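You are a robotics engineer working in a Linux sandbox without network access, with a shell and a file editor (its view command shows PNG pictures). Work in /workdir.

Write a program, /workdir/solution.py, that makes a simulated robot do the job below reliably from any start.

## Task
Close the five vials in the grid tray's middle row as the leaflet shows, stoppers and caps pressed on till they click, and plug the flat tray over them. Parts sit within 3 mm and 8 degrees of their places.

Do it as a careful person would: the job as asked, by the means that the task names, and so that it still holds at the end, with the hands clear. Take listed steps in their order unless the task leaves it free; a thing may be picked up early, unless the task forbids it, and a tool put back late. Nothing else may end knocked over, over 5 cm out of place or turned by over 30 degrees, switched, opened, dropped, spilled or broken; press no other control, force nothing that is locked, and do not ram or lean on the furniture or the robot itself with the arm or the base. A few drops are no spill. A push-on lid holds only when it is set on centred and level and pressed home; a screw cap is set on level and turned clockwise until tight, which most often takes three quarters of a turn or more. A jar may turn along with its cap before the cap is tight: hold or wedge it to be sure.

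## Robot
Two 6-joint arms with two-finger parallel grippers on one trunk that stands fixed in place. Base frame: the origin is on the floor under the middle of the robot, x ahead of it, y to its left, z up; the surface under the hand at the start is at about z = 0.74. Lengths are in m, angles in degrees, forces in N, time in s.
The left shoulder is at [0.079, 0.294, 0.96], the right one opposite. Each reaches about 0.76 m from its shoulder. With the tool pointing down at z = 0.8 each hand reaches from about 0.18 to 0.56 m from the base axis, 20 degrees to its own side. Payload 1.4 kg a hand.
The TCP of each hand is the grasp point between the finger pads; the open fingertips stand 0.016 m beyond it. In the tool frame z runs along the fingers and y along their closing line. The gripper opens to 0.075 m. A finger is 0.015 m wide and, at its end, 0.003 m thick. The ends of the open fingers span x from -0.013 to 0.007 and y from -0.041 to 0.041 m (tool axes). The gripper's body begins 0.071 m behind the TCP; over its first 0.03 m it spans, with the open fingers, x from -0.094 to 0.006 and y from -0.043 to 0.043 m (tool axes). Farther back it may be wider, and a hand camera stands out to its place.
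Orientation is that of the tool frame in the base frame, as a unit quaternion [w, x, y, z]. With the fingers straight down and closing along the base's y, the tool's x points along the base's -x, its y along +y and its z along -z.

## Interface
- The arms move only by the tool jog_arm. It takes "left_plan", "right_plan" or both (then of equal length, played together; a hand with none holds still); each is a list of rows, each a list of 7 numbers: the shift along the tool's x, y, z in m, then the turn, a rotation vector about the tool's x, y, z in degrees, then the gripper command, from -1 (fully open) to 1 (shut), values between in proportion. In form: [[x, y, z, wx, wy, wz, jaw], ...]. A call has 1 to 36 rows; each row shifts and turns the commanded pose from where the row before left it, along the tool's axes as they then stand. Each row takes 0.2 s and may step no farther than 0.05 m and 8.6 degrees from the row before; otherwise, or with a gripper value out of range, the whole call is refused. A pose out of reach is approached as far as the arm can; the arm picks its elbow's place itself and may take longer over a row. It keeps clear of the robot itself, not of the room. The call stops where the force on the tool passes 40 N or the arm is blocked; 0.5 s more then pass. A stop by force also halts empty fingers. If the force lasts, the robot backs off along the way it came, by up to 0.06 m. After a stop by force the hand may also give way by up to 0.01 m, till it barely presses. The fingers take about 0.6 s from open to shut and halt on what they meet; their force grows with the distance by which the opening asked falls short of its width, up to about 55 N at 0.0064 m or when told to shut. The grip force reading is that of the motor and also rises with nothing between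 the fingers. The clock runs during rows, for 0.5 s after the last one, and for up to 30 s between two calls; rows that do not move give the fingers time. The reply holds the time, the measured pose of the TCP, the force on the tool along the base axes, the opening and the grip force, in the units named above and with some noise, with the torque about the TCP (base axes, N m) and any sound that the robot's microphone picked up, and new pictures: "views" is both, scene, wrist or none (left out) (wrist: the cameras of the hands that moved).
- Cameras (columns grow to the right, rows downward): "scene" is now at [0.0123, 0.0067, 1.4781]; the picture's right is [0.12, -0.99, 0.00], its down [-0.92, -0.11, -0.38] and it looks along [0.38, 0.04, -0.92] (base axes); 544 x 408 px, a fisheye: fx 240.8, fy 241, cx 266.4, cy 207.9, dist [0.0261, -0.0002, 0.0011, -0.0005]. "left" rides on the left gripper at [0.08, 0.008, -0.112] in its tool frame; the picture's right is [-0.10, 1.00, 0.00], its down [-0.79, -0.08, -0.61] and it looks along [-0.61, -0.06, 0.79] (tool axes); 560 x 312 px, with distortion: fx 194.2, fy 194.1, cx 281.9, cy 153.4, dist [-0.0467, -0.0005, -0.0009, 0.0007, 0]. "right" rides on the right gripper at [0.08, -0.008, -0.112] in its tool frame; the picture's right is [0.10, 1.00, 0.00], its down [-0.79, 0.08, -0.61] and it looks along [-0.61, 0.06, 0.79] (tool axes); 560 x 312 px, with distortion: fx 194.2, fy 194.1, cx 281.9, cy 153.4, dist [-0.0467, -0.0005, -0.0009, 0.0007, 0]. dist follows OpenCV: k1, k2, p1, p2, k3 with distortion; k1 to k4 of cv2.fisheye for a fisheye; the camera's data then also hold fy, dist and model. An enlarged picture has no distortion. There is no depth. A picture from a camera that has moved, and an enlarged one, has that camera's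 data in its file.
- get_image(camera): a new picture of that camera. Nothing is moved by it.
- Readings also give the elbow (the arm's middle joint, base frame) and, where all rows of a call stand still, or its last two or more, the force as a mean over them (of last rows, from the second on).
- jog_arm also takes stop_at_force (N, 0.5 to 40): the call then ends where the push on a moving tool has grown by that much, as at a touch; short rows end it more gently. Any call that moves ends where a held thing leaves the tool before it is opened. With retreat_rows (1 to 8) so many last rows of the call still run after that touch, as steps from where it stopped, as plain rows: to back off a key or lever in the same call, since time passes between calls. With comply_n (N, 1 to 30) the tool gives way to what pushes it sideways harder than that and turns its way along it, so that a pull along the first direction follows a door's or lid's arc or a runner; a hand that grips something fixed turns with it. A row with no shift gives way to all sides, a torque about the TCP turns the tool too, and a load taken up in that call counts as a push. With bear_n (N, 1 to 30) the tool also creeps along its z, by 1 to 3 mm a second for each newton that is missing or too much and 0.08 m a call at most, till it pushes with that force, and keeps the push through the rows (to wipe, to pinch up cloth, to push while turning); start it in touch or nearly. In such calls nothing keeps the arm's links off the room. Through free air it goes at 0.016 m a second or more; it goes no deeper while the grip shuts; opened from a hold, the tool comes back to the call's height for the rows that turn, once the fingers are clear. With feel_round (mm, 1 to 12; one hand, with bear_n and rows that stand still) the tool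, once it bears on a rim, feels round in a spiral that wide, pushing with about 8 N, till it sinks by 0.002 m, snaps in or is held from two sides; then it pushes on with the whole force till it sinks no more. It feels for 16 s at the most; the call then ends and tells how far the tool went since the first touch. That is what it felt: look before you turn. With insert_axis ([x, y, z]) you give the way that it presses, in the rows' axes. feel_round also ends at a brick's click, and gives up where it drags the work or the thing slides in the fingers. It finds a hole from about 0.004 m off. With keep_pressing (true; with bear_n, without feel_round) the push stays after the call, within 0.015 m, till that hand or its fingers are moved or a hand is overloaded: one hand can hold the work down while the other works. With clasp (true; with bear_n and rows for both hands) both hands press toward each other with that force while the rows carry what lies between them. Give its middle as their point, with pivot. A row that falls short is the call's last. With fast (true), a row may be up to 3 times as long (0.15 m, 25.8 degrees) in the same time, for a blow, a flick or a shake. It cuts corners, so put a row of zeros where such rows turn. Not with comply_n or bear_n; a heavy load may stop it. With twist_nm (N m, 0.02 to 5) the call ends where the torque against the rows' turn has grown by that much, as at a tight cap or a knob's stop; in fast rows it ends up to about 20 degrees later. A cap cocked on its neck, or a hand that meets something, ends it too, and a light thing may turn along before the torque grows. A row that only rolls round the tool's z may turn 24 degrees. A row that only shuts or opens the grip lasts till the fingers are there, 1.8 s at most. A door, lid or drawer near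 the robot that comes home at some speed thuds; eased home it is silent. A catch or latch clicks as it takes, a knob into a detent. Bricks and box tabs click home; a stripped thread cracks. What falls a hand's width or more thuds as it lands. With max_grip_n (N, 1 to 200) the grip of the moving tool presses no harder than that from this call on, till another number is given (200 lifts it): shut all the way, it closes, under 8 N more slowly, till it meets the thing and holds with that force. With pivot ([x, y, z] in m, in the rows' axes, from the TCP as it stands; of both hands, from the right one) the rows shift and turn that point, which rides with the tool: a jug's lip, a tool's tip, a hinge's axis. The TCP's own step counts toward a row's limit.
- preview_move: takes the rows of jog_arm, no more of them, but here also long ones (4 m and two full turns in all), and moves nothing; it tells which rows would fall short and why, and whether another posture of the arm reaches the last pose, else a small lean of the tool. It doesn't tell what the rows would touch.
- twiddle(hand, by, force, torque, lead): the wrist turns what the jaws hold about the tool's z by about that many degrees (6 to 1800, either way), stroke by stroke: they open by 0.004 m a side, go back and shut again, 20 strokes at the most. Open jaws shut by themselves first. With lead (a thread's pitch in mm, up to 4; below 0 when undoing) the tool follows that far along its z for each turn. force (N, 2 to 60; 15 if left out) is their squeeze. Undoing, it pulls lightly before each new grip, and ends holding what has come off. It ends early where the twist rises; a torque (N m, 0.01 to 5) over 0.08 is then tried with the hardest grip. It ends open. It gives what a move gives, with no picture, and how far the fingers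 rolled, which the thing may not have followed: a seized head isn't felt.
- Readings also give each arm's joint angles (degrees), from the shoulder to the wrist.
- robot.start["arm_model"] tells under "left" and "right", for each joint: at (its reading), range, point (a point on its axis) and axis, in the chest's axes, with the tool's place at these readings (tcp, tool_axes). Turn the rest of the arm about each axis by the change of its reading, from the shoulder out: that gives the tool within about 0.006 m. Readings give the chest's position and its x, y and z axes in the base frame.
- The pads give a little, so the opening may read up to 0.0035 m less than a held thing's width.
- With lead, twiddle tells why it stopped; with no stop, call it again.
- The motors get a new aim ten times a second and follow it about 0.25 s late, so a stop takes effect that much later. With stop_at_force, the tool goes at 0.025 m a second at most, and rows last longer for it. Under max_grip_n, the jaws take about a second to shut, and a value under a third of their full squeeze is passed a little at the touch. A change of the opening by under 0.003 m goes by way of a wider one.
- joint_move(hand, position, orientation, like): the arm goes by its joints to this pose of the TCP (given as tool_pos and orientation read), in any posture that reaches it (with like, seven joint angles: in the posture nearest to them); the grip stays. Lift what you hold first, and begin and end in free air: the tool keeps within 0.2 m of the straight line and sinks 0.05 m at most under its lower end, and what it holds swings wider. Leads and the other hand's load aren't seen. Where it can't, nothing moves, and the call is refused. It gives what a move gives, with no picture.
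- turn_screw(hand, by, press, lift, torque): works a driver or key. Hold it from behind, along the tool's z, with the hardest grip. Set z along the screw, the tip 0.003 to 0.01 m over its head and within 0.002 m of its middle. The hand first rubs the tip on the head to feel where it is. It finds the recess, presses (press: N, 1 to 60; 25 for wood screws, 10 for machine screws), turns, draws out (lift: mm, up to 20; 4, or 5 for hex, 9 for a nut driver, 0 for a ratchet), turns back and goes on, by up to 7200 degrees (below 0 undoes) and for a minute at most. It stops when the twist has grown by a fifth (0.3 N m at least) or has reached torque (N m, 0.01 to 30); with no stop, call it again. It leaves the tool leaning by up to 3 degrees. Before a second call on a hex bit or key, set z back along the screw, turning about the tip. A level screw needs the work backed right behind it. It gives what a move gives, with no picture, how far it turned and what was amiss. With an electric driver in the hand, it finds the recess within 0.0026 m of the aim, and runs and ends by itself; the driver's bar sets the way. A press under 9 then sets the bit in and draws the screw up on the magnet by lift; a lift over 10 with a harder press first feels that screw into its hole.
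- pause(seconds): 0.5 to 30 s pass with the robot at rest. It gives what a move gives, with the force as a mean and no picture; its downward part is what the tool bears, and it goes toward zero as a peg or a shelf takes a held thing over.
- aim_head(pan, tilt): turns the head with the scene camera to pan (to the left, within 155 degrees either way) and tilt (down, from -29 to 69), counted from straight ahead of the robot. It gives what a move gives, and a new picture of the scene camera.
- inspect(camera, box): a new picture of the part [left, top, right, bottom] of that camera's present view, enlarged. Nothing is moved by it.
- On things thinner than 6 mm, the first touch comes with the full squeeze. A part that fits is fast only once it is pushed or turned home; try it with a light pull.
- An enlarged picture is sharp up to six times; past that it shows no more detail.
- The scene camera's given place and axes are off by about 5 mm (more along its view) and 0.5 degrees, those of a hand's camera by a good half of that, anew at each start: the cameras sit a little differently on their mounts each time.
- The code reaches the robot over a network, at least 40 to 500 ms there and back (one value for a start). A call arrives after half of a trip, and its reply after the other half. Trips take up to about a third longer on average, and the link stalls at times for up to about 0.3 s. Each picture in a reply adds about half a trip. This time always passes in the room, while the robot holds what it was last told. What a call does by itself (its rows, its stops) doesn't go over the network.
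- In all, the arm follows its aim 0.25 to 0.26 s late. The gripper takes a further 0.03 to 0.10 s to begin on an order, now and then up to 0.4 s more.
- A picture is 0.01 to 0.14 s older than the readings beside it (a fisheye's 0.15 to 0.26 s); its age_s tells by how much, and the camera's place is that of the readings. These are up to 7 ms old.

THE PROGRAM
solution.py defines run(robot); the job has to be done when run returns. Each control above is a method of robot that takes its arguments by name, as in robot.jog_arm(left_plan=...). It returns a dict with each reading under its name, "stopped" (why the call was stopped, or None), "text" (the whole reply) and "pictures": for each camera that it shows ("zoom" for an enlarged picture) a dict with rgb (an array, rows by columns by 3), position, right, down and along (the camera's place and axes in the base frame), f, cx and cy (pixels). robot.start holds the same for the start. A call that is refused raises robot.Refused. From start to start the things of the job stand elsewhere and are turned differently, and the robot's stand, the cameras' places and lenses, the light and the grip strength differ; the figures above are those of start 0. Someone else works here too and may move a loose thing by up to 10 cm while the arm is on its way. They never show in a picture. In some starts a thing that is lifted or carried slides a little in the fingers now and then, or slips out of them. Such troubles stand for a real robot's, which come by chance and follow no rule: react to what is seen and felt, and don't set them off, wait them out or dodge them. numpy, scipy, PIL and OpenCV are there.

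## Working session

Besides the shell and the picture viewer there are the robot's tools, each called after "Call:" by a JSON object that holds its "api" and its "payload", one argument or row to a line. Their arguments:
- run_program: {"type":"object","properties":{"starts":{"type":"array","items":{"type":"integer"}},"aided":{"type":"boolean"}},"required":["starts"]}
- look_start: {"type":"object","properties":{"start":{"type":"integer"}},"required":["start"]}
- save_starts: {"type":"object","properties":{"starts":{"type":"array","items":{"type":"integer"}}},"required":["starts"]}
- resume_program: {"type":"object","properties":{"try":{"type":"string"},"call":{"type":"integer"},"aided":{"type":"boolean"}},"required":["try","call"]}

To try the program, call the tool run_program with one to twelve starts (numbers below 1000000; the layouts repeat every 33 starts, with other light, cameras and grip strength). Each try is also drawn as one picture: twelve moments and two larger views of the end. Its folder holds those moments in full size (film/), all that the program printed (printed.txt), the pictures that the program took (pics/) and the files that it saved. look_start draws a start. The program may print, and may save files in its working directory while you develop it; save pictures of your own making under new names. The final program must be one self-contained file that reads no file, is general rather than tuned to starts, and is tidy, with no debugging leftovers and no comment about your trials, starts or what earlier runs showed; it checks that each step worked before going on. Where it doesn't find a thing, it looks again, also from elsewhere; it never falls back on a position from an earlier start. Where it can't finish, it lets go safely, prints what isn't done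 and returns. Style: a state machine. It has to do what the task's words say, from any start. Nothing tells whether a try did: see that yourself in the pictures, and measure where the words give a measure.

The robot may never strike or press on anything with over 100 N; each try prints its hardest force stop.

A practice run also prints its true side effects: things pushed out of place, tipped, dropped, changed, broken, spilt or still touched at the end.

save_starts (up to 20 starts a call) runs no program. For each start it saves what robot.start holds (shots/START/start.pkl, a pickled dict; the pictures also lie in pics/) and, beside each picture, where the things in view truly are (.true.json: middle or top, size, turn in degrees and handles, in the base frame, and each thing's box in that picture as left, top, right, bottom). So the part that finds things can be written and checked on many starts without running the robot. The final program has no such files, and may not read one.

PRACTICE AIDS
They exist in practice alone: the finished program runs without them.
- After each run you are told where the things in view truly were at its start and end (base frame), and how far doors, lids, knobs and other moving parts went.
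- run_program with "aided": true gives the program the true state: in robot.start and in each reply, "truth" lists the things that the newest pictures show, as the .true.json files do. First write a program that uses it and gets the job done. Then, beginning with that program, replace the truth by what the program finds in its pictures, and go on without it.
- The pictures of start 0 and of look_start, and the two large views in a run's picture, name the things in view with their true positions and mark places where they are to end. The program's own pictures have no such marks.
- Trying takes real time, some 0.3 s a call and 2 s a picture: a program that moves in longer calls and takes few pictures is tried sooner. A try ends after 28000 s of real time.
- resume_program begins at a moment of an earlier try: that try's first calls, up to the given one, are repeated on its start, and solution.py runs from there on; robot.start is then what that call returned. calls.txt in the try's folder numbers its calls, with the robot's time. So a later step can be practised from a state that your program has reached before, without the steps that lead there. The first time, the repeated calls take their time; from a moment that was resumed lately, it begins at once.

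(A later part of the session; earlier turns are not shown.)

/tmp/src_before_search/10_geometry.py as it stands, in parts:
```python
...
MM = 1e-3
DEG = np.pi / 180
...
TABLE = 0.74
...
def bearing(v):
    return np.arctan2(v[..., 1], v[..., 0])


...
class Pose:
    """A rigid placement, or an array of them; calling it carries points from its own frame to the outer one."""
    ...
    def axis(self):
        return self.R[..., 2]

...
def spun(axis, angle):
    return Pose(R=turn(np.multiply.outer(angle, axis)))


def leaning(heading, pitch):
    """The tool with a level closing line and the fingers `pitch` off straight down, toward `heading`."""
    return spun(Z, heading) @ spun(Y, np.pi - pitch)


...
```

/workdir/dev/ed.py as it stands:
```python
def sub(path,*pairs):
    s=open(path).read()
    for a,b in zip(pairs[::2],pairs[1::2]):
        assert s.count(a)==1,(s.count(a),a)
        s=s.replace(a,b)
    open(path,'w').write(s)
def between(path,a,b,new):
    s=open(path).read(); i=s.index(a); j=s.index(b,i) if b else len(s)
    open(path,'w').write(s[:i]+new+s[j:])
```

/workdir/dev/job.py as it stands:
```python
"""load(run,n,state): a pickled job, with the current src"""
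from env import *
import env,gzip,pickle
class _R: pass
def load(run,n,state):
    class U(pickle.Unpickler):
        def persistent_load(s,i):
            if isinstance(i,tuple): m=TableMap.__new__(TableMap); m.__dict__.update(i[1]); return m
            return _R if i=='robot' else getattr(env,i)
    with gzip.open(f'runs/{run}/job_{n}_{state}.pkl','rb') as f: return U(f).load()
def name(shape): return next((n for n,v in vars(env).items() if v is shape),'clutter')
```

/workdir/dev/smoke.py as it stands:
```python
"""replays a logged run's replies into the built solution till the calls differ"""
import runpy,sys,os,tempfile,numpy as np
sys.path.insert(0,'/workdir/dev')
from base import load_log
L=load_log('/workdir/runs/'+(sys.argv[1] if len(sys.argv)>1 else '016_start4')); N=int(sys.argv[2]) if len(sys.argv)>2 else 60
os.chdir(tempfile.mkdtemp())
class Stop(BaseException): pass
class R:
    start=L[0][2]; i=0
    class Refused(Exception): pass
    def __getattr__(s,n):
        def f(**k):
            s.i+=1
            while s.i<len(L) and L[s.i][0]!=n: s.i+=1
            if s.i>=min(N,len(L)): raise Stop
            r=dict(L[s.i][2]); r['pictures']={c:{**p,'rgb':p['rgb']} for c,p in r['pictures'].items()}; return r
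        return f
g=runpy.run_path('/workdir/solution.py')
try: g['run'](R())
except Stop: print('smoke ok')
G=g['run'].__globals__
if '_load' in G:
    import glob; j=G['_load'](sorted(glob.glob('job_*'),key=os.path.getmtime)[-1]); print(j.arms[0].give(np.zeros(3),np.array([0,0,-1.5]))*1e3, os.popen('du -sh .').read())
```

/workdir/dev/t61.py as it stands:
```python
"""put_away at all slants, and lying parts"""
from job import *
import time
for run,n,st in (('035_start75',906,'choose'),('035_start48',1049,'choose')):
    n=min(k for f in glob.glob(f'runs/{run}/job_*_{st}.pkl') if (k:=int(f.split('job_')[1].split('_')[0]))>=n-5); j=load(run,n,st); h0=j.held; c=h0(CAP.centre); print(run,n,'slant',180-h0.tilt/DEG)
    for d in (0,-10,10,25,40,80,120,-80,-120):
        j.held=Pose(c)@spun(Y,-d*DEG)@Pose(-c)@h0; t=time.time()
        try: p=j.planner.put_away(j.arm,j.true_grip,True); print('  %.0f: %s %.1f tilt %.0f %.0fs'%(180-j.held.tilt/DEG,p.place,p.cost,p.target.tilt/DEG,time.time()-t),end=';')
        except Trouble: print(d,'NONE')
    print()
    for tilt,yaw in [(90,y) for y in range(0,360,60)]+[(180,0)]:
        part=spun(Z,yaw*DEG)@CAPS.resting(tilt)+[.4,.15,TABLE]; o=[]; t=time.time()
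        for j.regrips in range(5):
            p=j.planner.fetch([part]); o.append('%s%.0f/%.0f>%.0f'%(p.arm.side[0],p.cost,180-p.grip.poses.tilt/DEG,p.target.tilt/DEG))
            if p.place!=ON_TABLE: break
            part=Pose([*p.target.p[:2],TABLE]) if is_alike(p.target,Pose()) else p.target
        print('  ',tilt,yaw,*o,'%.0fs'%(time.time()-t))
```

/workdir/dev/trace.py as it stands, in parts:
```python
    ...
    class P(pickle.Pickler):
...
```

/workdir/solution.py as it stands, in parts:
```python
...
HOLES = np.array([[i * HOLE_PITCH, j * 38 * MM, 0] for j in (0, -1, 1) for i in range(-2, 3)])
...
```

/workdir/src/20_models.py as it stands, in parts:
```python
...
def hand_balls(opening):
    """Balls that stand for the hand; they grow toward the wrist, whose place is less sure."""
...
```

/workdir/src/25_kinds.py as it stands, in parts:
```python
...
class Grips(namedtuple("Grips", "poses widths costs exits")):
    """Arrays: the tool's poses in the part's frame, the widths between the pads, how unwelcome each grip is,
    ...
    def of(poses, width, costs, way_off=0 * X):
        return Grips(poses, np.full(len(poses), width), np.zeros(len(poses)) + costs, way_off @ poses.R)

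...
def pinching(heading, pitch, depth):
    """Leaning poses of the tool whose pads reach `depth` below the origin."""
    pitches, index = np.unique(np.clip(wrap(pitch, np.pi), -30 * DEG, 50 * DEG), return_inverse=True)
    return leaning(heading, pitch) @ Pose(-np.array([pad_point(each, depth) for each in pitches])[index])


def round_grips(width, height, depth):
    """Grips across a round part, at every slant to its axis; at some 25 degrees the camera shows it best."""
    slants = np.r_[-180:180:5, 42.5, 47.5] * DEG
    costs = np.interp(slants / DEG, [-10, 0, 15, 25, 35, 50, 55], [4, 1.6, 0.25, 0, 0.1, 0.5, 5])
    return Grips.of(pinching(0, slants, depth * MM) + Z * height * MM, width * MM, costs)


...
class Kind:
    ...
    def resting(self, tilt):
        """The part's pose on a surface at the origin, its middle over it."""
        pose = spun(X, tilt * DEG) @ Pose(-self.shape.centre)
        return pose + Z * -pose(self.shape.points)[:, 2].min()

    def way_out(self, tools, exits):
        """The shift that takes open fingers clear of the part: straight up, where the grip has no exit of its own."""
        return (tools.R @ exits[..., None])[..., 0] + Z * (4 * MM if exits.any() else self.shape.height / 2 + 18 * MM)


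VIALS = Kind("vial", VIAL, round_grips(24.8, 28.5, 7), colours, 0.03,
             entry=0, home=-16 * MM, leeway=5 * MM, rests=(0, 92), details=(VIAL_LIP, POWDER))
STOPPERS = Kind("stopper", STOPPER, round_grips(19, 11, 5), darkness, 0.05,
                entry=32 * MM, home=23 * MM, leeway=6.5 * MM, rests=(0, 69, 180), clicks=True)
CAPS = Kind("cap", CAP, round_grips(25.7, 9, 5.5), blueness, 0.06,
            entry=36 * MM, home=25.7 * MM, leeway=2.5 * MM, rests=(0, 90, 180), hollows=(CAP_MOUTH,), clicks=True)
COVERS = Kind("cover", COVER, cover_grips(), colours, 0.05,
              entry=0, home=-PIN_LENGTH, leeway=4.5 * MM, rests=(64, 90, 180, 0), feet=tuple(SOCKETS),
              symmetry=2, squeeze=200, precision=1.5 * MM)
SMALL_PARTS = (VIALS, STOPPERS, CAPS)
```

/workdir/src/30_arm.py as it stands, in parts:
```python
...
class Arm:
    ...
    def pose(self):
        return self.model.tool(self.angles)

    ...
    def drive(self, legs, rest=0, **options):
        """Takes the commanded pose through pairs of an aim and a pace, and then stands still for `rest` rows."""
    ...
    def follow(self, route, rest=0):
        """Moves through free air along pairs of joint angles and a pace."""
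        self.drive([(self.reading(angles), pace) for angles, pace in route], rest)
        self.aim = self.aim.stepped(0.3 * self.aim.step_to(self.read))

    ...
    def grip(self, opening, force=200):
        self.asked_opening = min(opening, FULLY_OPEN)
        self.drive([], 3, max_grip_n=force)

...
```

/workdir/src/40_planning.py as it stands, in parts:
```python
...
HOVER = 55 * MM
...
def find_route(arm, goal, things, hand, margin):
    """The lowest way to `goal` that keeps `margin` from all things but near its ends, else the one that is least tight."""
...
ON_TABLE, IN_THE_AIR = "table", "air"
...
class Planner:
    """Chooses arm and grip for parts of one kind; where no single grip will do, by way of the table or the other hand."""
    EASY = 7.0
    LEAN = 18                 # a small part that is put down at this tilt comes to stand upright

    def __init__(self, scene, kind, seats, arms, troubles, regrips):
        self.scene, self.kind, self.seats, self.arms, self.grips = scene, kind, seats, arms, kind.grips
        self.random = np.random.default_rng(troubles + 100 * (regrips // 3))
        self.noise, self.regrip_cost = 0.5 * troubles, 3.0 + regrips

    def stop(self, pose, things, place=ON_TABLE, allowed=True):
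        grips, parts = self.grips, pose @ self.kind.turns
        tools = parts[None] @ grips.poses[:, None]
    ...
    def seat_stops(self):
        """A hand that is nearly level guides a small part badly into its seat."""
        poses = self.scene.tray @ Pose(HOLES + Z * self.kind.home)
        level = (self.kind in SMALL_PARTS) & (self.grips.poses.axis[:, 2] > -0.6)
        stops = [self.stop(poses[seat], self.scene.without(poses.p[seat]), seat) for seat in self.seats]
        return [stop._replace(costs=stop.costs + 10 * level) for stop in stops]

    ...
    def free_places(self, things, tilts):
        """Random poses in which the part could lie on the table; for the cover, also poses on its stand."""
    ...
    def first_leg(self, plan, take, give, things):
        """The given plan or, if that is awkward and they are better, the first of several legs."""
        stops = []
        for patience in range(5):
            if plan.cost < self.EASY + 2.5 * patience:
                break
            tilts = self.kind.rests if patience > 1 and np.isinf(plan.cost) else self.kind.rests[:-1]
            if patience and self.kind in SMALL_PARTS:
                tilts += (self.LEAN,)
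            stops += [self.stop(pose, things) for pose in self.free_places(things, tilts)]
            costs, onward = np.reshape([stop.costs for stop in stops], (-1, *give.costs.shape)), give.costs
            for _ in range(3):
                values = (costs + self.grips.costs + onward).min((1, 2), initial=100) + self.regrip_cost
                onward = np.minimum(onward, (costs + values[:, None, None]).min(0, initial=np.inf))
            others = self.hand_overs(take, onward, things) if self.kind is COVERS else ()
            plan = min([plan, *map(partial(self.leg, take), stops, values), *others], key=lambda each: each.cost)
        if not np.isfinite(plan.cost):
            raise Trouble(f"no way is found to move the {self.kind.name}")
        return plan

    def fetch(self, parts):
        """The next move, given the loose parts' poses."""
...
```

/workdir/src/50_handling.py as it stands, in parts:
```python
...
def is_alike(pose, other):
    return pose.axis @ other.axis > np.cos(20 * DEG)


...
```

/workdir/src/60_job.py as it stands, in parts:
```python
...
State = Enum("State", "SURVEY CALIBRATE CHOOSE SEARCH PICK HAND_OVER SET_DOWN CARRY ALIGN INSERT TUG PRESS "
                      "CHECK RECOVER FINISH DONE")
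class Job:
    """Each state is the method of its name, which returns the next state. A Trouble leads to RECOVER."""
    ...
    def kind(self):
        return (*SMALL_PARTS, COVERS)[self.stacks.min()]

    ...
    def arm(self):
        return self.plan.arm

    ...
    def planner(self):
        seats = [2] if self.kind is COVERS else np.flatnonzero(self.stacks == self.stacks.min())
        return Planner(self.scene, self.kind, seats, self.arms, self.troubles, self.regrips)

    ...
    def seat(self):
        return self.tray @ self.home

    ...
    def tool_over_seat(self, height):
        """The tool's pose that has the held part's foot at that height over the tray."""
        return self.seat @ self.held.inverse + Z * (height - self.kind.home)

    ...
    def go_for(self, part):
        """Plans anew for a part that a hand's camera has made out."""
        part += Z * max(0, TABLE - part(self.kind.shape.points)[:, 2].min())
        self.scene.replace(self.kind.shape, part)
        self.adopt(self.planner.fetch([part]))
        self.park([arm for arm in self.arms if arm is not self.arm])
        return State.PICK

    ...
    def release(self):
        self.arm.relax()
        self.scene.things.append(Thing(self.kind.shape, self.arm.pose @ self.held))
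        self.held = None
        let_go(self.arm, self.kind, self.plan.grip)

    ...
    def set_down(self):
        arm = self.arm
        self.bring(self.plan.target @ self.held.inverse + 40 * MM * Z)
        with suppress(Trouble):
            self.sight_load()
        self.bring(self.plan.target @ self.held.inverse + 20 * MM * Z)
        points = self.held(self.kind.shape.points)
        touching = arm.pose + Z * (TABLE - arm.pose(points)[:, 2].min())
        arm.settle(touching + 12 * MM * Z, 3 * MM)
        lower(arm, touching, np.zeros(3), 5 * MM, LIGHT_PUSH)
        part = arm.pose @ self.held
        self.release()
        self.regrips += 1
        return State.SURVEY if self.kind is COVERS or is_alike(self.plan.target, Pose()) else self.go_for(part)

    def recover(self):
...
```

```bash
cd /workdir/dev; export OMP_NUM_THREADS=1 OPENBLAS_NUM_THREADS=1
python3 - <<'E'
from ed import *
sub('../src/25_kinds.py',
'''def round_grips(width, height, depth):
    """Grips across a round part, at every slant to its axis; at some 25 degrees the camera shows it best."""
    slants = np.r_[-180:180:5, 42.5, 47.5] * DEG
    costs = np.interp(slants / DEG, [-10, 0, 15, 25, 35, 50, 55], [4, 1.6, 0.25, 0, 0.1, 0.5, 5])
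    return Grips.of(pinching(0, slants, depth * MM) + Z * height * MM, width * MM, costs)
''','''def round_grips(depth, upright, inverted):
    """Grips across a round part, at every slant to its axis; at some 25 degrees the camera shows it best.

    `upright` and `inverted` give the width and the height at which it is taken when it stands either way up.
    """
    slants = np.r_[-180:180:5, 42.5, 47.5]
    widths, heights = np.where((-130 < slants) & (slants < 150), np.c_[upright].T, np.c_[inverted].T) * MM
    costs = np.interp(slants, [-10, 0, 15, 25, 35, 50, 55], [4, 1.6, 0.25, 0, 0.1, 0.5, 5])
    return Grips.of(pinching(0, slants * DEG, depth * MM) + np.outer(heights, Z), widths, costs)
''',
'round_grips(24.8, 28.5, 7)','round_grips(7, (24.8, 28.5), (24.8, 12))',
'round_grips(19, 11, 5)','round_grips(5, (19, 11), (12.4, 2))',
'round_grips(25.7, 9, 5.5)','round_grips(5.5, (25.7, 9), (25.7, 5))')
E
cat > t62.py <<'E'
"""inverted parts"""
from job import *
import time,sys
run,n,st=('035_start75',906,'choose')
n=min(k for f in glob.glob(f'runs/{run}/job_*_{st}.pkl') if (k:=int(f.split('job_')[1].split('_')[0]))>=n-5); j=load(run,n,st)
k=int(sys.argv[1]); j.stacks[:]=k; j.held=None; j.troubles=0; K=j.kind
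for xy in ((.4,.15),(.33,-.1),(.5,.3)):
    part=K.resting(180)+[*xy,TABLE]; o=[]; t=time.time()
    try:
        for j.regrips in range(5):
            p=j.planner.fetch([part]); o.append('%s%.0f/%.0f>%.0f'%(p.arm.side[0],p.cost,180-p.grip.poses.tilt/DEG,p.target.tilt/DEG))
            if p.place!=ON_TABLE: break
            part=Pose([*p.target.p[:2],TABLE]) if is_alike(p.target,Pose()) else p.target
    except Trouble as e: o.append(e)
    print('  ',K.name,xy,*o,'%.0fs'%(time.time()-t),flush=True)
E
(python3 t62.py 1 & python3 t62.py 2; wait)
```

```text
   cap (0.4, 0.15) r107/135>180 r108/135>180 r109/135>180 r110/135>180 r111/135>180 84s
   stopper (0.4, 0.15) r107/140>180 r108/145>180 r109/145>180 r110/140>180 r111/140>180 119s
   cap (0.33, -0.1) l107/150>180 l108/145>180 l109/145>180 l110/145>180 l111/145>180 79s
   stopper (0.33, -0.1) l107/150>180 l108/145>180 l109/145>180 l110/145>180 l111/145>180 107s
   cap (0.5, 0.3) l107/165>180 r108/145>180 r109/145>180 r110/140>180 r111/140>180 74s
   stopper (0.5, 0.3) l107/165>180 r108/145>180 r109/145>180 r110/140>180 r111/140>180 107s
```

```bash
cd /workdir/dev; export OMP_NUM_THREADS=1 OPENBLAS_NUM_THREADS=1
cat > t63.py <<'E'
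"""feasible slants by tilt"""
from job import *
import time,sys
run,n,st=('035_start75',906,'choose')
n=min(k for f in glob.glob(f'runs/{run}/job_*_{st}.pkl') if (k:=int(f.split('job_')[1].split('_')[0]))>=n-5); j=load(run,n,st)
k=int(sys.argv[1]); j.stacks[:]=k; j.held=None; j.troubles=0; K=j.kind; P=j.planner
sl=np.r_[-180:180:5, 42.5, 47.5]
for tilt in (0,18,69,90,110,180):
    pl=P.free_places(j.things,(tilt,))
    c=np.array([P.stop(p,j.things).costs.min(0) for p in pl])
    print(K.name,tilt,len(pl),' '.join('%g:%d(%.0f)'%(s,np.isfinite(x).sum(),x.min()) for s,x in zip(sl,c.T) if np.isfinite(x).any()),flush=True)
E
(python3 t63.py 1 > /tmp/o1 & python3 t63.py 2 > /tmp/o2; wait); cat /tmp/o1 /tmp/o2
```

```text
stopper 0 60 -40:57(2) -35:57(0) -30:58(0) -25:58(0) -20:58(0) -15:57(0) -10:57(0) -5:56(0) 0:56(0) 5:54(0) 10:53(0) 15:57(0) 20:57(0) 25:58(0) 30:60(0) 35:60(0) 40:60(0) 45:60(0) 50:60(0) 55:60(2) 42.5:60(0) 47.5:60(0)
stopper 18 60 -55:38(1) -50:49(0) -45:52(0) -40:55(0) -35:56(0) -30:56(0) -25:58(0) -20:58(0) -15:58(0) -10:56(0) -5:55(0) 0:53(0) 5:54(0) 10:53(0) 15:56(0) 20:57(0) 25:60(0) 30:60(0) 35:60(0) 40:60(0) 45:60(0) 50:60(0) 55:58(0) 60:56(0) 65:54(0) 70:48(0) 42.5:60(0) 47.5:60(0)
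stopper 69 60 -105:15(1) -100:21(0) -95:23(0) -90:29(0) -85:33(0) -80:35(0) -75:37(0) -70:36(0) -65:36(0) -60:36(0) -55:35(0) 30:15(3) 35:18(1) 40:23(0) 45:25(0) 50:29(0) 55:30(0) 60:35(0) 65:36(0) 70:37(0) 75:38(0) 80:40(0) 85:39(0) 42.5:23(0) 47.5:29(0)
stopper 90 60 -125:23(1) -120:28(0) -115:29(0) -110:31(0) -105:33(0) -100:33(0) -95:41(0) -90:34(0) -85:34(0) -80:34(0) -75:36(0) 55:20(1) 60:26(0) 65:35(0) 70:39(0) 75:39(0) 80:42(0) 85:45(0) 90:40(0) 95:40(0) 100:39(0) 105:40(0)
stopper 110 60 -150:19(2) -145:23(0) -140:30(0) -135:33(0) -130:33(0) -125:33(0) -120:35(0) -115:36(0) -110:38(0) -105:37(0) -100:38(0) -95:38(0) 75:24(1) 80:28(0) 85:32(0) 90:38(0) 95:39(0) 100:39(0) 105:41(0) 110:42(0) 115:40(0) 120:38(0) 125:39(0) 150:33(0) 155:31(0) 160:26(0)
stopper 180 60 -180:57(0) -175:57(0) -170:57(0) -165:57(0) -160:58(0) -155:58(0) -150:60(0) -145:60(0) -140:60(0) -135:60(0) -130:60(0) 150:58(0) 155:58(0) 160:58(0) 165:57(0) 170:57(0) 175:57(0)
cap 0 60 -35:57(1) -30:57(0) -25:57(0) -20:57(0) -15:56(0) -10:56(0) -5:54(0) 0:54(0) 5:52(0) 10:51(0) 15:55(0) 20:56(0) 25:57(0) 30:60(0) 35:60(0) 40:60(0) 45:60(0) 50:60(0) 42.5:60(0) 47.5:60(0)
cap 18 60 -55:40(1) -50:46(0) -45:55(0) -40:55(0) -35:52(0) -30:53(0) -25:54(0) -20:53(0) -15:53(0) -10:53(0) -5:51(0) 0:51(0) 5:52(0) 10:53(0) 15:54(0) 20:57(0) 25:58(0) 30:60(0) 35:60(0) 40:60(0) 45:55(0) 50:56(0) 55:55(0) 60:55(0) 65:55(0) 70:48(0) 42.5:59(0) 47.5:55(0)
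cap 69 60 -110:12(3) -105:25(1) -100:33(0) -95:37(0) -90:44(0) -85:45(0) -80:48(0) -75:49(0) -70:49(0) -65:47(0) -60:41(0) -55:41(0) -50:39(0) -45:36(0) -40:36(0) -35:27(0) -30:27(0) -25:25(0) -20:25(0) -15:21(2) 30:15(1) 35:24(0) 40:29(0) 45:34(0) 50:38(0) 55:39(0) 60:40(0) 65:39(0) 70:41(0) 75:44(0) 80:44(0) 85:45(0) 90:37(0) 95:38(0) 100:33(0) 105:30(0) 110:29(0) 115:29(0) 120:23(0) 42.5:33(0) 47.5:36(0)
cap 90 60 -125:22(1) -120:31(0) -115:34(0) -110:38(0) -105:40(0) -100:40(0) -95:41(0) -90:40(0) -85:42(0) -80:41(0) -75:36(0) -70:35(0) -65:34(0) -60:32(0) -55:30(0) -50:30(0) -45:29(0) -40:25(0) 55:19(1) 60:34(0) 65:41(0) 70:43(0) 75:44(0) 80:45(0) 85:45(0) 90:45(0) 95:45(0) 100:45(0) 105:39(0) 110:39(0) 115:39(0) 120:34(0) 125:32(0) 130:31(0) 135:29(0) 140:25(0)
cap 110 60 -150:19(1) -145:24(0) -140:31(0) -135:33(0) -130:35(0) -125:36(0) -120:35(0) -115:41(0) -110:40(0) -105:40(0) -100:35(0) -95:36(0) -90:34(0) -85:33(0) -80:33(0) -75:31(0) -70:28(0) -65:26(0) -60:20(0) 70:23(3) 75:30(0) 80:33(0) 85:36(0) 90:44(0) 95:42(0) 100:45(0) 105:48(0) 110:46(0) 115:45(0) 120:45(0) 125:42(0) 130:40(0) 135:39(0) 140:38(0) 145:35(0) 150:33(0) 155:32(0) 160:26(0) 165:25(3)
cap 180 60 -180:55(0) -175:55(0) -170:55(0) -165:56(0) -160:57(0) -155:57(0) -150:60(0) -145:60(0) -140:60(0) -135:60(0) -130:60(0) 150:57(0) 155:57(0) 160:57(0) 165:56(0) 170:56(0) 175:56(0)
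```

```bash
cd /workdir; for s in 2 5 15; do echo $s; grep FALLEN runs/025_start$s/printed.txt | sed -e "s/'size.*'yaw/'yaw/" | cut -c1-170; done; ls runs | grep -E "^02[5-8]"; for r in runs/027* runs/028*; do echo $r; tail -c 900 $r/printed.txt | tr -s ' '; done
```

```text
2
FALLEN {'name': 'powder vial', 'centre': [0.434, 0.063, 0.752], 'yaw': -118.0, 'tilt': 92, 'foot_top_z': [0.735, 0.769]}
FALLEN {'name': 'blue vial cap', 'centre': [0.437, -0.177, 0.747], 'yaw': -28.0, 'tilt': 180, 'foot_top_z': [0.74, 0.754]}
FALLEN {'name': 'blue vial cap', 'centre': [0.396, -0.081, 0.747], 'yaw': -63.0, 'tilt': 180, 'foot_top_z': [0.74, 0.754]}
FALLEN {'name': 'long grey stopper', 'centre': [0.413, 0.014, 0.746], 'yaw': 14.0, 'tilt': 180, 'foot_top_z': [0.74, 0.753]}
FALLEN {'name': 'long grey stopper', 'centre': [0.448, 0.276, 0.746], 'yaw': -108.0, 'tilt': 180, 'foot_top_z': [0.74, 0.753]}
FALLEN {'name': 'blue vial cap', 'centre': [0.59, -0.092, 0.775], 'yaw': -169.0, 'tilt': 0, 'foot_top_z': [0.768, 0.782]}
5
FALLEN {'name': 'powder vial', 'centre': [0.332, -0.06, 0.752], 'yaw': 127.0, 'tilt': 92, 'foot_top_z': [0.735, 0.769]}
FALLEN {'name': 'long grey stopper', 'centre': [0.47, 0.364, 0.748], 'yaw': -91.0, 'tilt': 69, 'foot_top_z': [0.734, 0.762]}
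FALLEN {'name': 'blue vial cap', 'centre': [0.449, -0.039, 0.775], 'yaw': -156.0, 'tilt': 0, 'foot_top_z': [0.768, 0.782]}
FALLEN {'name': 'long grey stopper', 'centre': [0.454, 0.175, 0.774], 'yaw': -86.0, 'tilt': 0, 'foot_top_z': [0.768, 0.781]}
15
FALLEN {'name': 'powder vial', 'centre': [0.511, 0.286, 0.752], 'yaw': -75.0, 'tilt': 91, 'foot_top_z': [0.737, 0.767]}
FALLEN {'name': 'blue vial cap', 'centre': [0.392, 0.286, 0.747], 'yaw': 97.0, 'tilt': 180, 'foot_top_z': [0.74, 0.754]}
FALLEN {'name': 'long grey stopper', 'centre': [0.394, 0.105, 0.746], 'yaw': 84.0, 'tilt': 180, 'foot_top_z': [0.74, 0.753]}
FALLEN {'name': 'long grey stopper', 'centre': [0.416, 0.15, 0.748], 'yaw': -88.0, 'tilt': 69, 'foot_top_z': [0.733, 0.763]}
FALLEN {'name': 'blue vial cap', 'centre': [0.576, 0.017, 0.775], 'yaw': -146.0, 'tilt': 0, 'foot_top_z': [0.768, 0.782]}
FALLEN {'name': 'long grey stopper', 'centre': [0.558, 0.248, 0.774], 'yaw': 38.0, 'tilt': 0, 'foot_top_z': [0.768, 0.781]}
025_start15
025_start2
025_start5
026_start15
027_start5
028_start2
runs/027_start5
 
END; [3 3 3 3 3]; True; {'pick': 20, 'insert': 18, 'search': 5, 'set_down': 3, 'press': 5}; #287 insert: ('the grid tray is not where it was seen'); #987 search: ("the hands' cameras find no cap"); #1035 search: ("the hands' cameras find no cap")
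runs/028_start2
 
END; [1 0 1 1 1]; False; {'pick': 22, 'insert': 5, 'search': 1, 'set_down': 17}; #285 insert: ('the grid tray is not where it was seen')
```

```bash
cd /workdir/dev; export OMP_NUM_THREADS=1 OPENBLAS_NUM_THREADS=1
python3 - <<'E'
from ed import *
sub('../src/25_kinds.py',
'''    def way_out(self, tools, exits):''','''    def settled(self, pose):
        """The pose in which the part comes to rest on the table when it is let go of in this one."""
        tilt = min(self.rests, key=lambda each: abs(each * DEG - pose.tilt))
        return spun(Z, bearing(pose.axis) + np.pi / 2) @ self.resting(tilt) + [*pose(self.shape.centre)[:2], TABLE]

    def way_out(self, tools, exits):''')
sub('../src/40_planning.py',
'''    LEAN = 18                 # a small part that is put down at this tilt comes to stand upright
''','''    LEANS = (18, 100)         # a small part that is put down at these tilts comes to stand upright, or to lie
''','tilts += (self.LEAN,)','tilts += self.LEANS')
sub('../src/60_job.py',
'''        part = arm.pose @ self.held
        self.release()
        self.regrips += 1
        return State.SURVEY if self.kind is COVERS or is_alike(self.plan.target, Pose()) else self.go_for(part)
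''','''        part = self.kind.settled(arm.pose @ self.held)
        self.release()
        self.regrips += 1
        return State.SURVEY if self.kind is COVERS or is_alike(part, Pose()) else self.go_for(part)
''')
sub('t62.py',"part=Pose([*p.target.p[:2],TABLE]) if is_alike(p.target,Pose()) else p.target","part=K.settled(p.target); assert part.axis@p.target.axis>.8")
E
(python3 t62.py 1 & python3 t62.py 2; wait)
```

```text
   cap (0.4, 0.15) l13/130>100 r5/45>0 9s
   cap (0.33, -0.1) l13/130>100 r5/45>0 9s
   stopper (0.4, 0.15) l15/130>100 r9/70>69 r1/40>0 19s
   cap (0.5, 0.3) l13/130>100 r5/45>0 9s
   stopper (0.33, -0.1) l15/130>100 r9/70>69 r1/40>0 19s
   stopper (0.5, 0.3) l15/130>100 r9/70>69 r1/40>0 21s
```

```bash
cd /workdir/dev; export OMP_NUM_THREADS=1 OPENBLAS_NUM_THREADS=1
python3 - <<'E'
from ed import *
sub('../src/40_planning.py',
'''        """A hand that is nearly level guides a small part badly into its seat."""
        poses = self.scene.tray @ Pose(HOLES + Z * self.kind.home)
        level = (self.kind in SMALL_PARTS) & (self.grips.poses.axis[:, 2] > -0.6)
''','''        """A hand that leans back, or is nearly level, guides a small part badly into its seat."""
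        poses = self.scene.tray @ Pose(HOLES + Z * self.kind.home)
        poor = (self.kind in SMALL_PARTS) & (self.grips.poses.axis @ leaning(0, 18 * DEG).axis < np.cos(35 * DEG))
''','stop.costs + 10 * level','stop.costs + 10 * poor')
E
cat > d3.py <<'E'
# experiment: the fingers lose a few parts on the way, to practise the recovery
_carry=Job.carry; _LOST={}
def _lose(self):
    a=self.arm; key=(self.kind.name,int(self.stacks.sum()))
    if key in (('stopper',6),('stopper',8),('cap',11)) and key not in _LOST:
        _LOST[key]=1
        route=find_route(a,self.tool_over_seat(HOVER),self.things,np.r_[hand_balls(a.opening),self.load],25*MM)
        a.follow(route[:max(3,len(route)//3)]); a.asked_opening=a.opening+6*MM; a.drive([],5); a.grip(0,30)
        print('   LOST at',a.pose.p*1e3,a.reply.get('heard'))
    return _carry(self)
Job.carry=_lose
E
cd ..; dev/build.sh dev/trace.py dev/d3.py && python3 dev/smoke.py 031_start43 30 | tail -5; (cd dev; timeout 500 python3 t61.py)
```

```text
   learn 14.8 0.1
   learn 3.7 1.1
smoke ok
[ 0.8 -0.1 -1.8 -2.8 -0.9  0. ] 3.7M	.

035_start75 906 slant 10.667598101056456
  11: table 3.5 tilt 18 6s;  21: table 3.7 tilt 18 6s;  1: table 3.5 tilt 18 6s;  14: table 3.5 tilt 18 6s;  29: table 3.9 tilt 18 5s;  69: table 11.2 tilt 90 5s;  109: table 11.4 tilt 90 5s;  91: table 11.1 tilt 90 5s;  131: table 11.4 tilt 90 5s;
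   90 0 r8/50>18 r0/25>0 6s
   90 60 l11/70>18 r0/25>0 6s
   90 120 l9/65>18 r0/25>0 7s
   90 180 l8/45>18 r0/25>0 6s
   90 240 l9/50>18 r0/25>0 6s
   90 300 r8/50>18 r0/25>0 6s
   180 0 l16/135>100 r10/50>18 r0/25>0 17s
035_start48 1049 slant 61.020948032335156
  61: table 4.3 tilt 18 6s;  71: table 4.9 tilt 18 6s;  51: table 4.7 tilt 0 3s;  36: table 4.2 tilt 0 3s;  21: table 4.2 tilt 0 3s;  19: table 4.3 tilt 18 6s;  59: table 11.8 tilt 90 6s;  141: table 12.2 tilt 90 9s;  179: table 20.0 tilt 180 14s;
   90 0 r9/40>18 l1/35>0 6s
   90 60 l11/70>18 l1/35>0 6s
   90 120 l10/70>18 l1/35>0 6s
   90 180 l9/45>18 l1/35>0 6s
   90 240 l10/50>18 l1/35>0 6s
   90 300 r8/40>18 l1/35>0 6s
   180 0 l17/130>100 l11/50>18 l1/35>0 17s
```

Call:
{"api": "run_program", "payload": {
  "starts": [108,81,100,102,52,99,107,55,70,71,112,115],
  "aided": true
}}

```text
start 108: the program ran to its end; ended at 1835 s after 1266 calls; force stops 0; side effects: none; picture: runs/036_start108/film.png
truly, at the start (base frame, m): long white grid tray middle [0.514, -0.08, 0.754], turned 101.0 degrees; powder vial middle [0.449, 0.241, 0.764], turned 29.0 degrees; powder vial middle [0.595, 0.191, 0.764], turned 101.0 degrees; powder vial middle [0.356, 0.048, 0.764], turned -42.0 degrees; powder vial middle [0.473, 0.158, 0.764], turned 20.0 degrees; powder vial middle [0.348, -0.006, 0.764], turned -130.0 degrees; flat white cover tray middle [0.48, -0.452, 0.781], turned 10.0 degrees; long grey stopper middle [0.546, 0.13, 0.746], turned -169.0 degrees; blue vial cap middle [0.319, 0.223, 0.747], turned 2.0 degrees; long grey stopper middle [0.352, 0.143, 0.746], turned 36.0 degrees; blue vial cap middle [0.377, -0.147, 0.747], turned 94.0 degrees; long grey stopper middle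 [0.606, 0.112, 0.746], turned -139.0 degrees; blue vial cap middle [0.304, -0.236, 0.747], turned 60.0 degrees; long grey stopper middle [0.356, -0.075, 0.746], turned 29.0 degrees; blue vial cap middle [0.285, -0.065, 0.747], turned 2.0 degrees; long grey stopper middle [0.287, 0.022, 0.746], turned 58.0 degrees
truly, at the end (base frame, m): long white grid tray middle [0.514, -0.079, 0.754], turned 101.0 degrees; powder vial middle [0.498, 0.007, 0.776], turned 70.0 degrees; powder vial middle [0.523, -0.122, 0.776], turned 90.0 degrees; powder vial middle [0.532, -0.165, 0.776], turned -81.0 degrees; powder vial middle [0.515, -0.079, 0.776], turned 51.0 degrees; powder vial middle [0.506, -0.037, 0.776], turned -167.0 degrees; flat white cover tray middle [0.515, -0.079, 0.791], turned -79.0 degrees; blue vial cap middle [0.532, -0.165, 0.8], turned 13.0 degrees; blue vial cap middle [0.515, -0.079, 0.8], turned 90.0 degrees; blue vial cap middle [0.523, -0.122, 0.8], turned -28.0 degrees; blue vial cap middle [0.498, 0.007, 0.8], turned -80.0 degrees; agar dish middle [0.375, -0.525, 0.746], turned 90.0 degrees; agar dish middle [0.375, -0.595, 0.746], turned 90.0 degrees; agar dish middle [0.45, -0.56, 0.746], turned 90.0 degrees; agar dish middle [0.451, -0.501, 0.746], turned 89.0 degrees; agar dish middle [0.45, -0.63, 0.746], turned 90.0 degrees
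                                                                                                                                                                                                                                                                                                                                                                                                                                                                                                                                                                                                                                                                                                                                                                                                                                                                                                                                                                                                                                                                                                                                                                                                                                                                                                                                                                                                                                                                                                                                                                                                                                                                                                                                                                                                                                                                                                                                                                                                                                                                                                                                                                                                                                       
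END; [3 3 3 3 3]; True; {'pick': 20, 'insert': 22, 'press': 5, 'search': 1, 'set_down': 1, 'hand_over': 2}; #437 carry: ('the stopper has slipped out of the fingers'); #594 carry: ('the stopper has slipped out of the fingers'); #852 carry: ('the cap has slipped out of the fingers'); #1153 hand_over: ('the right arm stopped short (out of reach)')

start 81: the program ran to its end; ended at 3312 s after 2948 calls; force stops 0; side effects: none; picture: runs/036_start81/film.png
truly, at the start (base frame, m): long white grid tray middle [0.59, 0.139, 0.754], turned -85.0 degrees; powder vial middle [0.48, 0.286, 0.764], turned -179.0 degrees; powder vial middle [0.471, 0.384, 0.764], turned -163.0 degrees; powder vial middle [0.463, 0.168, 0.764], turned -83.0 degrees; powder vial middle [0.361, 0.266, 0.764], turned -107.0 degrees; powder vial middle [0.422, 0.344, 0.764], turned -85.0 degrees; flat white cover tray middle [0.584, -0.153, 0.779], turned -177.0 degrees; long grey stopper middle [0.438, 0.445, 0.746], turned -79.0 degrees; long grey stopper middle [0.349, 0.356, 0.746], turned -25.0 degrees; blue vial cap middle [0.361, 0.044, 0.747], turned 29.0 degrees; long grey stopper middle [0.551, -0.043, 0.746], turned -162.0 degrees; blue vial cap middle [0.341, 0.212, 0.747], turned -47.0 degrees; long grey stopper middle [0.358, -0.003, 0.746], turned 87.0 degrees; blue vial cap middle [0.414, 0.238, 0.747], turned -6.0 degrees; long grey stopper middle [0.422, 0.151, 0.746], turned 95.0 degrees; blue vial cap middle [0.461, -0.031, 0.747], turned -105.0 degrees
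truly, at the end (base frame, m): long white grid tray middle [0.592, 0.138, 0.754], turned -85.0 degrees; powder vial middle [0.599, 0.05, 0.776], turned -142.0 degrees; powder vial middle [0.596, 0.093, 0.776], turned 52.0 degrees; powder vial middle [0.585, 0.225, 0.776], turned -128.0 degrees; powder vial middle [0.588, 0.181, 0.776], turned 117.0 degrees; powder vial middle [0.593, 0.138, 0.776], turned -180.0 degrees; flat white cover tray middle [0.592, 0.138, 0.791], turned 95.0 degrees; blue vial cap middle [0.599, 0.05, 0.8], turned -141.0 degrees; blue vial cap middle [0.596, 0.093, 0.8], turned -66.0 degrees; blue vial cap middle [0.585, 0.225, 0.8], turned -42.0 degrees; blue vial cap middle [0.588, 0.181, 0.8], turned 10.0 degrees; blue vial cap middle [0.593, 0.138, 0.8], turned 180.0 degrees; agar dish middle [0.425, -0.395, 0.746], turned 90.0 degrees; agar dish middle [0.425, -0.325, 0.746], turned 90.0 degrees; agar dish middle [0.5, -0.43, 0.746], turned 90.0 degrees
                                                                                                                                                                                                                                                                                                                                                                                                                                                                                                                                                                                                                                                                                                                                                                                                                                                                                                                                                                                                                                                                                                                                                                                                                                                                                                                                                                                                                                                     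                                                                                                                                                                                                                                                                                                                                                                                                                                                                                                                                                                                                                                 
END; [3 3 3 3 3]; True; {'pick': 35, 'insert': 82, 'press': 5, 'set_down': 12, 'search': 3}; #411 carry: ('the stopper has slipped out of the fingers'); #424 pick: ('the stopper is not where it was seen'); #576 carry: ('the stopper has slipped out of the fingers'); #816 carry: ('the cap has slipped out of the fingers'); #1067 align: ('the cap does not go home'); #1287 align: ('the cap does not go home'); #1522 align: ('the cap does not go home'); #1738 align: ('the cap does not go home')

start 100: the program ran to its end; ended at 2114 s after 1260 calls; force stops 0; side effects: none; picture: runs/036_start100/film.png
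truly, at the start (base frame, m): long white grid tray middle [0.569, -0.024, 0.754], turned -90.0 degrees; powder vial middle [0.621, 0.235, 0.764], turned -11.0 degrees; powder vial middle [0.395, 0.147, 0.764], turned -109.0 degrees; powder vial middle [0.654, 0.302, 0.764], turned 175.0 degrees; powder vial middle [0.421, -0.058, 0.764], turned 81.0 degrees; powder vial middle [0.438, 0.307, 0.764], turned 167.0 degrees; flat white cover tray middle [0.637, -0.34, 0.767], turned -166.0 degrees; long grey stopper middle [0.458, 0.005, 0.746], turned 61.0 degrees; blue vial cap middle [0.45, -0.127, 0.747], turned 97.0 degrees; long grey stopper middle [0.47, 0.182, 0.746], turned -36.0 degrees; blue vial cap middle [0.707, -0.218, 0.747], turned 100.0 degrees; long grey stopper middle [0.369, 0.013, 0.746], turned 157.0 degrees; blue vial cap middle [0.443, 0.057, 0.747], turned -70.0 degrees; long grey stopper middle [0.475, -0.065, 0.746], turned -121.0 degrees; blue vial cap middle [0.439, -0.175, 0.747], turned -164.0 degrees; long grey stopper middle [0.577, 0.167, 0.746], turned -154.0 degrees
truly, at the end (base frame, m): long white grid tray middle [0.569, -0.025, 0.754], turned -89.0 degrees; powder vial middle [0.57, -0.025, 0.776], turned -34.0 degrees; powder vial middle [0.571, -0.069, 0.776], turned -149.0 degrees; powder vial middle [0.57, 0.018, 0.776], turned -165.0 degrees; powder vial middle [0.571, -0.113, 0.776], turned 108.0 degrees; powder vial middle [0.569, 0.062, 0.776], turned 71.0 degrees; flat white cover tray middle [0.57, -0.026, 0.791], turned -89.0 degrees; blue vial cap middle [0.57, 0.018, 0.8], turned 76.0 degrees; blue vial cap middle [0.57, -0.025, 0.8], turned 132.0 degrees; blue vial cap middle [0.571, -0.113, 0.8], turned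 -59.0 degrees; blue vial cap middle [0.571, -0.069, 0.8], turned -96.0 degrees; blue vial cap middle [0.569, 0.062, 0.8], turned 97.0 degrees; agar dish middle [0.425, -0.545, 0.746], turned 90.0 degrees; agar dish middle [0.425, -0.475, 0.746], turned 90.0 degrees; agar dish middle [0.5, -0.58, 0.746], turned 90.0 degrees; agar dish middle [0.5, -0.51, 0.746], turned 90.0 degrees
                                                                                                                                                                                                                                                                                                                                                                                                                                                                                                                                                                                                                                                                                                                                                                                                                                                                                                                                                                                                                                                                                                                                                                                                                                                                                                                                                                                                                                                                                                                                                                                                                                                                                                                                                                                                                                                                                                                                                                                                                                                                                               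                                                                                                                     
END; [3 3 3 3 3]; True; {'pick': 25, 'insert': 17, 'press': 5, 'set_down': 3, 'search': 3}; #273 pick: ('the vial is not where it was seen'); #415 carry: ('the stopper has slipped out of the fingers'); #642 carry: ('the stopper has slipped out of the fingers'); #888 carry: ('the cap has slipped out of the fingers'); #1113 search: ("the hands' cameras find no cap")

start 102: the program ran to its end; ended at 1724 s after 1107 calls; force stops 0; side effects: none; picture: runs/036_start102/film.png
truly, at the start (base frame, m): long white grid tray middle [0.596, 0.072, 0.754], turned -89.0 degrees; powder vial middle [0.459, 0.277, 0.764], turned 170.0 degrees; powder vial middle [0.382, 0.282, 0.764], turned 166.0 degrees; powder vial middle [0.357, 0.362, 0.764], turned -101.0 degrees; powder vial middle [0.395, 0.219, 0.764], turned -22.0 degrees; powder vial middle [0.416, 0.163, 0.764], turned -98.0 degrees; flat white cover tray middle [0.655, -0.205, 0.779], turned -130.0 degrees; long grey stopper middle [0.512, 0.354, 0.746], turned -132.0 degrees; blue vial cap middle [0.372, -0.166, 0.747], turned 119.0 degrees; blue vial cap middle [0.419, -0.079, 0.747], turned -61.0 degrees; long grey stopper middle [0.458, 0.03, 0.746], turned -51.0 degrees; blue vial cap middle [0.387, 0.099, 0.747], turned -133.0 degrees; long grey stopper middle [0.502, 0.204, 0.746], turned -3.0 degrees; blue vial cap middle [0.36, -0.035, 0.747], turned -59.0 degrees; long grey stopper middle [0.541, 0.277, 0.746], turned 154.0 degrees; blue vial cap middle [0.478, 0.135, 0.747], turned -138.0 degrees
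truly, at the end (base frame, m): long white grid tray middle [0.597, 0.072, 0.754], turned -89.0 degrees; powder vial middle [0.595, 0.16, 0.776], turned 51.0 degrees; powder vial middle [0.597, 0.072, 0.776], turned 91.0 degrees; powder vial middle [0.598, 0.028, 0.776], turned 130.0 degrees; powder vial middle [0.596, 0.116, 0.776], turned 37.0 degrees; powder vial middle [0.599, -0.015, 0.776], turned -120.0 degrees; flat white cover tray middle [0.597, 0.072, 0.791], turned -89.0 degrees; blue vial cap middle [0.598, 0.028, 0.8], turned 121.0 degrees; blue vial cap middle [0.597, 0.072, 0.8], turned -119.0 degrees; blue vial cap middle [0.599, -0.015, 0.8], turned -91.0 degrees; blue vial cap middle [0.596, 0.116, 0.8], turned -26.0 degrees; blue vial cap middle [0.595, 0.16, 0.8], turned 143.0 degrees; agar dish middle [0.425, -0.445, 0.746], turned 90.0 degrees; agar dish middle [0.425, -0.375, 0.746], turned 90.0 degrees; agar dish middle [0.5, -0.48, 0.746], turned 90.0 degrees; agar dish middle [0.5, -0.41, 0.746], turned 90.0 degrees
                                                                                                                                                                                                                                                                                                                                                                                                                                                                                                                                                                                                                                                                                                                                                                                                                                                                                                                                                                                                                                                                                                                                                                                                                                                                                                                                                                                          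                                                                                                                                                                                                                                                                                                                                                                                                                                                                                                                                                                                                                                                                                                                                                                                                                                                                         
END; [3 3 3 3 3]; True; {'pick': 22, 'insert': 16, 'press': 5, 'set_down': 1, 'hand_over': 1}; #116 pick: ('the vial is not where it was seen'); #427 carry: ('the stopper has slipped out of the fingers'); #603 carry: ('the stopper has slipped out of the fingers'); #815 carry: ('the cap has slipped out of the fingers')

start 52: the program ran to its end; ended at 1272 s after 697 calls; force stops 0; side effects: none; picture: runs/036_start52/film.png
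truly, at the start (base frame, m): long white grid tray middle [0.62, -0.07, 0.754], turned -90.0 degrees; powder vial middle [0.691, 0.165, 0.764], turned -35.0 degrees; powder vial middle [0.516, 0.018, 0.764], turned 48.0 degrees; powder vial middle [0.451, 0.186, 0.764], turned 120.0 degrees; powder vial middle [0.583, 0.261, 0.764], turned 135.0 degrees; powder vial middle [0.604, 0.184, 0.764], turned -11.0 degrees; flat white cover tray middle [0.563, -0.419, 0.774], turned 175.0 degrees; long grey stopper middle [0.662, 0.215, 0.746], turned -89.0 degrees; blue vial cap middle [0.443, 0.016, 0.747], turned 71.0 degrees; long grey stopper middle [0.517, -0.1, 0.746], turned 66.0 degrees; blue vial cap middle [0.406, -0.094, 0.747], turned 66.0 degrees; blue vial cap middle [0.437, 0.072, 0.747], turned -12.0 degrees; long grey stopper middle [0.39, -0.173, 0.746], turned -1.0 degrees; blue vial cap middle [0.425, -0.219, 0.747], turned -27.0 degrees; long grey stopper middle [0.499, -0.147, 0.746], turned 178.0 degrees; blue vial cap middle [0.624, -0.241, 0.747], turned 3.0 degrees
truly, at the end (base frame, m): long white grid tray middle [0.623, -0.071, 0.754], turned -90.0 degrees; powder vial middle [0.623, -0.071, 0.776], turned -65.0 degrees; powder vial middle [0.624, -0.159, 0.776], turned 43.0 degrees; powder vial middle [0.622, 0.017, 0.776], turned -60.0 degrees; flat white cover tray middle [0.563, -0.419, 0.774], turned 175.0 degrees; long grey stopper middle [0.622, 0.017, 0.798], turned -152.0 degrees; blue vial cap middle [0.443, 0.016, 0.747], turned 71.0 degrees; blue vial cap middle [0.406, -0.094, 0.747], turned 66.0 degrees; long grey stopper middle [0.715, 0.005, 0.746], turned 103.0 degrees; blue vial cap middle [0.425, -0.219, 0.747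], turned -27.0 degrees; long grey stopper middle [0.624, -0.159, 0.798], turned -170.0 degrees; blue vial cap middle [0.624, -0.241, 0.747], turned 3.0 degrees; agar dish middle [0.475, -0.525, 0.746], turned 90.0 degrees; agar dish middle [0.475, -0.595, 0.746], turned 90.0 degrees
                                                                                                                                                                                                                                                                                                                                                                                                                                                                                                                                                                                                                                                                                                                                                                                                                                                                                                                                                                                                                                                                                                                                                                                                                                                                                                                                                                                                                                                                                                                                                                                                                                                                                                                                                                                                                                                                                                                                                                                                                                                 
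END; [2 2 1 1 2]; False; {'pick': 14, 'insert': 9, 'press': 3, 'search': 1}; #434 carry: ('the stopper has slipped out of the fingers'); #583 carry: ('the stopper has slipped out of the fingers'); #611 pick: ('the fingers have not closed on the stopper'); #639 pick: ('the fingers have not closed on the stopper'); #649 choose: ('no way is found to move the stopper'); #661 search: ('no way is found to move the stopper'); #669 choose: ('no way is found to move the stopper'); #676 choose: ('no way is found to move the stopper')

start 99: the program ran to its end; ended at 1258 s after 603 calls; force stops 0; side effects: none; picture: runs/036_start99/film.png
truly, at the start (base frame, m): long white grid tray middle [0.512, -0.025, 0.754], turned -92.0 degrees; powder vial middle [0.706, 0.33, 0.764], turned 165.0 degrees; powder vial middle [0.412, 0.044, 0.764], turned -95.0 degrees; powder vial middle [0.386, 0.253, 0.764], turned -173.0 degrees; powder vial middle [0.324, 0.004, 0.764], turned -20.0 degrees; powder vial middle [0.268, 0.114, 0.764], turned -79.0 degrees; flat white cover tray middle [0.611, -0.365, 0.774], turned 180.0 degrees; long grey stopper middle [0.409, -0.005, 0.746], turned -143.0 degrees; blue vial cap middle [0.427, -0.218, 0.747], turned 166.0 degrees; blue vial cap middle [0.444, 0.161, 0.747], turned -4.0 degrees; long grey stopper middle [0.428, 0.284, 0.746], turned 117.0 degrees; blue vial cap middle [0.376, -0.26, 0.747], turned 17.0 degrees; long grey stopper middle [0.553, 0.189, 0.746], turned -125.0 degrees; blue vial cap middle [0.381, -0.072, 0.747], turned -97.0 degrees; long grey stopper middle [0.332, 0.126, 0.746], turned -82.0 degrees; blue vial cap middle [0.418, -0.36, 0.747], turned -88.0 degrees
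truly, at the end (base frame, m): long white grid tray middle [0.513, -0.025, 0.754], turned -92.0 degrees; powder vial middle [0.513, -0.025, 0.776], turned 165.0 degrees; powder vial middle [0.514, 0.019, 0.776], turned -55.0 degrees; powder vial middle [0.515, 0.063, 0.776], turned 95.0 degrees; powder vial middle [0.512, -0.07, 0.776], turned -102.0 degrees; powder vial middle [0.51, -0.112, 0.776], turned -132.0 degrees; flat white cover tray middle [0.611, -0.365, 0.774], turned 180.0 degrees; long grey stopper middle [0.383, -0.042, 0.746], turned -13.0 degrees; blue vial cap middle [0.427, -0.218, 0.747], turned 166.0 degrees; blue vial cap middle [0.444, 0.161, 0.747], turned -4.0 degrees; long grey stopper middle [0.514, 0.019, 0.798], turned 117.0 degrees; blue vial cap middle [0.376, -0.26, 0.747], turned 17.0 degrees; long grey stopper middle [0.513, -0.025, 0.798], turned 128.0 degrees; blue vial cap middle [0.381, -0.072, 0.747], turned -97.0 degrees; long grey stopper middle [0.51, -0.112, 0.798], turned -62.0 degrees; blue vial cap middle [0.418, -0.36, 0.747], turned -88.0 degrees
                                                                                                                                                                                                                                                                                                                                                                                                                                                                                                                                                                                                                                                                                                                                                                                                                                                                                                                                                                                                                                                                                                                                                                                                                                                                                                                                   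                                                                                                                                                                                                                                                                                                                                                                                                                                                                                                                                                                                                                                                                                                                                                                                                                                                                                                                                                                                                                                                                                                                        
END; [2 1 2 2 1]; False; {'pick': 27, 'insert': 8, 'search': 1, 'press': 3}; #411 carry: ('the stopper has slipped out of the fingers')

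start 107: the program ran to its end; ended at 3256 s after 2741 calls; force stops 0; side effects: none; picture: runs/036_start107/film.png
truly, at the start (base frame, m): long white grid tray middle [0.607, 0.071, 0.754], turned -90.0 degrees; powder vial middle [0.524, 0.388, 0.764], turned 69.0 degrees; powder vial middle [0.35, 0.247, 0.764], turned 56.0 degrees; powder vial middle [0.539, 0.248, 0.764], turned -124.0 degrees; powder vial middle [0.419, 0.302, 0.764], turned 27.0 degrees; powder vial middle [0.34, 0.11, 0.764], turned -13.0 degrees; flat white cover tray middle [0.677, -0.104, 0.774], turned 2.0 degrees; blue vial cap middle [0.403, 0.002, 0.747], turned 53.0 degrees; long grey stopper middle [0.511, 0.13, 0.746], turned 36.0 degrees; blue vial cap middle [0.481, -0.029, 0.747], turned -159.0 degrees; long grey stopper middle [0.447, 0.216, 0.746], turned 148.0 degrees; blue vial cap middle [0.448, -0.236, 0.747], turned -129.0 degrees; long grey stopper middle [0.55, 0.323, 0.746], turned -21.0 degrees; blue vial cap middle [0.425, -0.098, 0.747], turned 146.0 degrees; long grey stopper middle [0.495, 0.206, 0.746], turned -83.0 degrees; blue vial cap middle [0.458, 0.046, 0.747], turned -74.0 degrees
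truly, at the end (base frame, m): long white grid tray middle [0.609, 0.07, 0.754], turned -90.0 degrees; powder vial middle [0.61, 0.025, 0.776], turned -9.0 degrees; powder vial middle [0.61, -0.018, 0.776], turned 34.0 degrees; powder vial middle [0.61, 0.113, 0.776], turned -103.0 degrees; powder vial middle [0.61, 0.158, 0.776], turned -93.0 degrees; powder vial middle [0.61, 0.069, 0.776], turned 88.0 degrees; flat white cover tray middle [0.609, 0.069, 0.791], turned -90.0 degrees; blue vial cap middle [0.61, 0.025, 0.8], turned -105.0 degrees; blue vial cap middle [0.61, 0.113, 0.8], turned -179.0 degrees; blue vial cap middle [0.61, -0.018, 0.8], turned -129.0 degrees; blue vial cap middle [0.61, 0.069, 0.8], turned 106.0 degrees; blue vial cap middle [0.61, 0.158, 0.8], turned -135.0 degrees; agar dish middle [0.425, -0.445, 0.746], turned 90.0 degrees; agar dish middle [0.425, -0.375, 0.746], turned 90.0 degrees; agar dish middle [0.5, -0.48, 0.746], turned 90.0 degrees; agar dish middle [0.5, -0.41, 0.746], turned 90.0 degrees
                                                                                                                                                                                                                                                                                                                                                                                                                                                                                                                                                                                                                                                                                                                                                                                                                                                                                                                                                                                                                                                                                                                                                                                                                                                                                                                                                                                                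                                                                                                                                                                                                                                                                                                                                                                                                                                                                                                                                                                                                                                                                      
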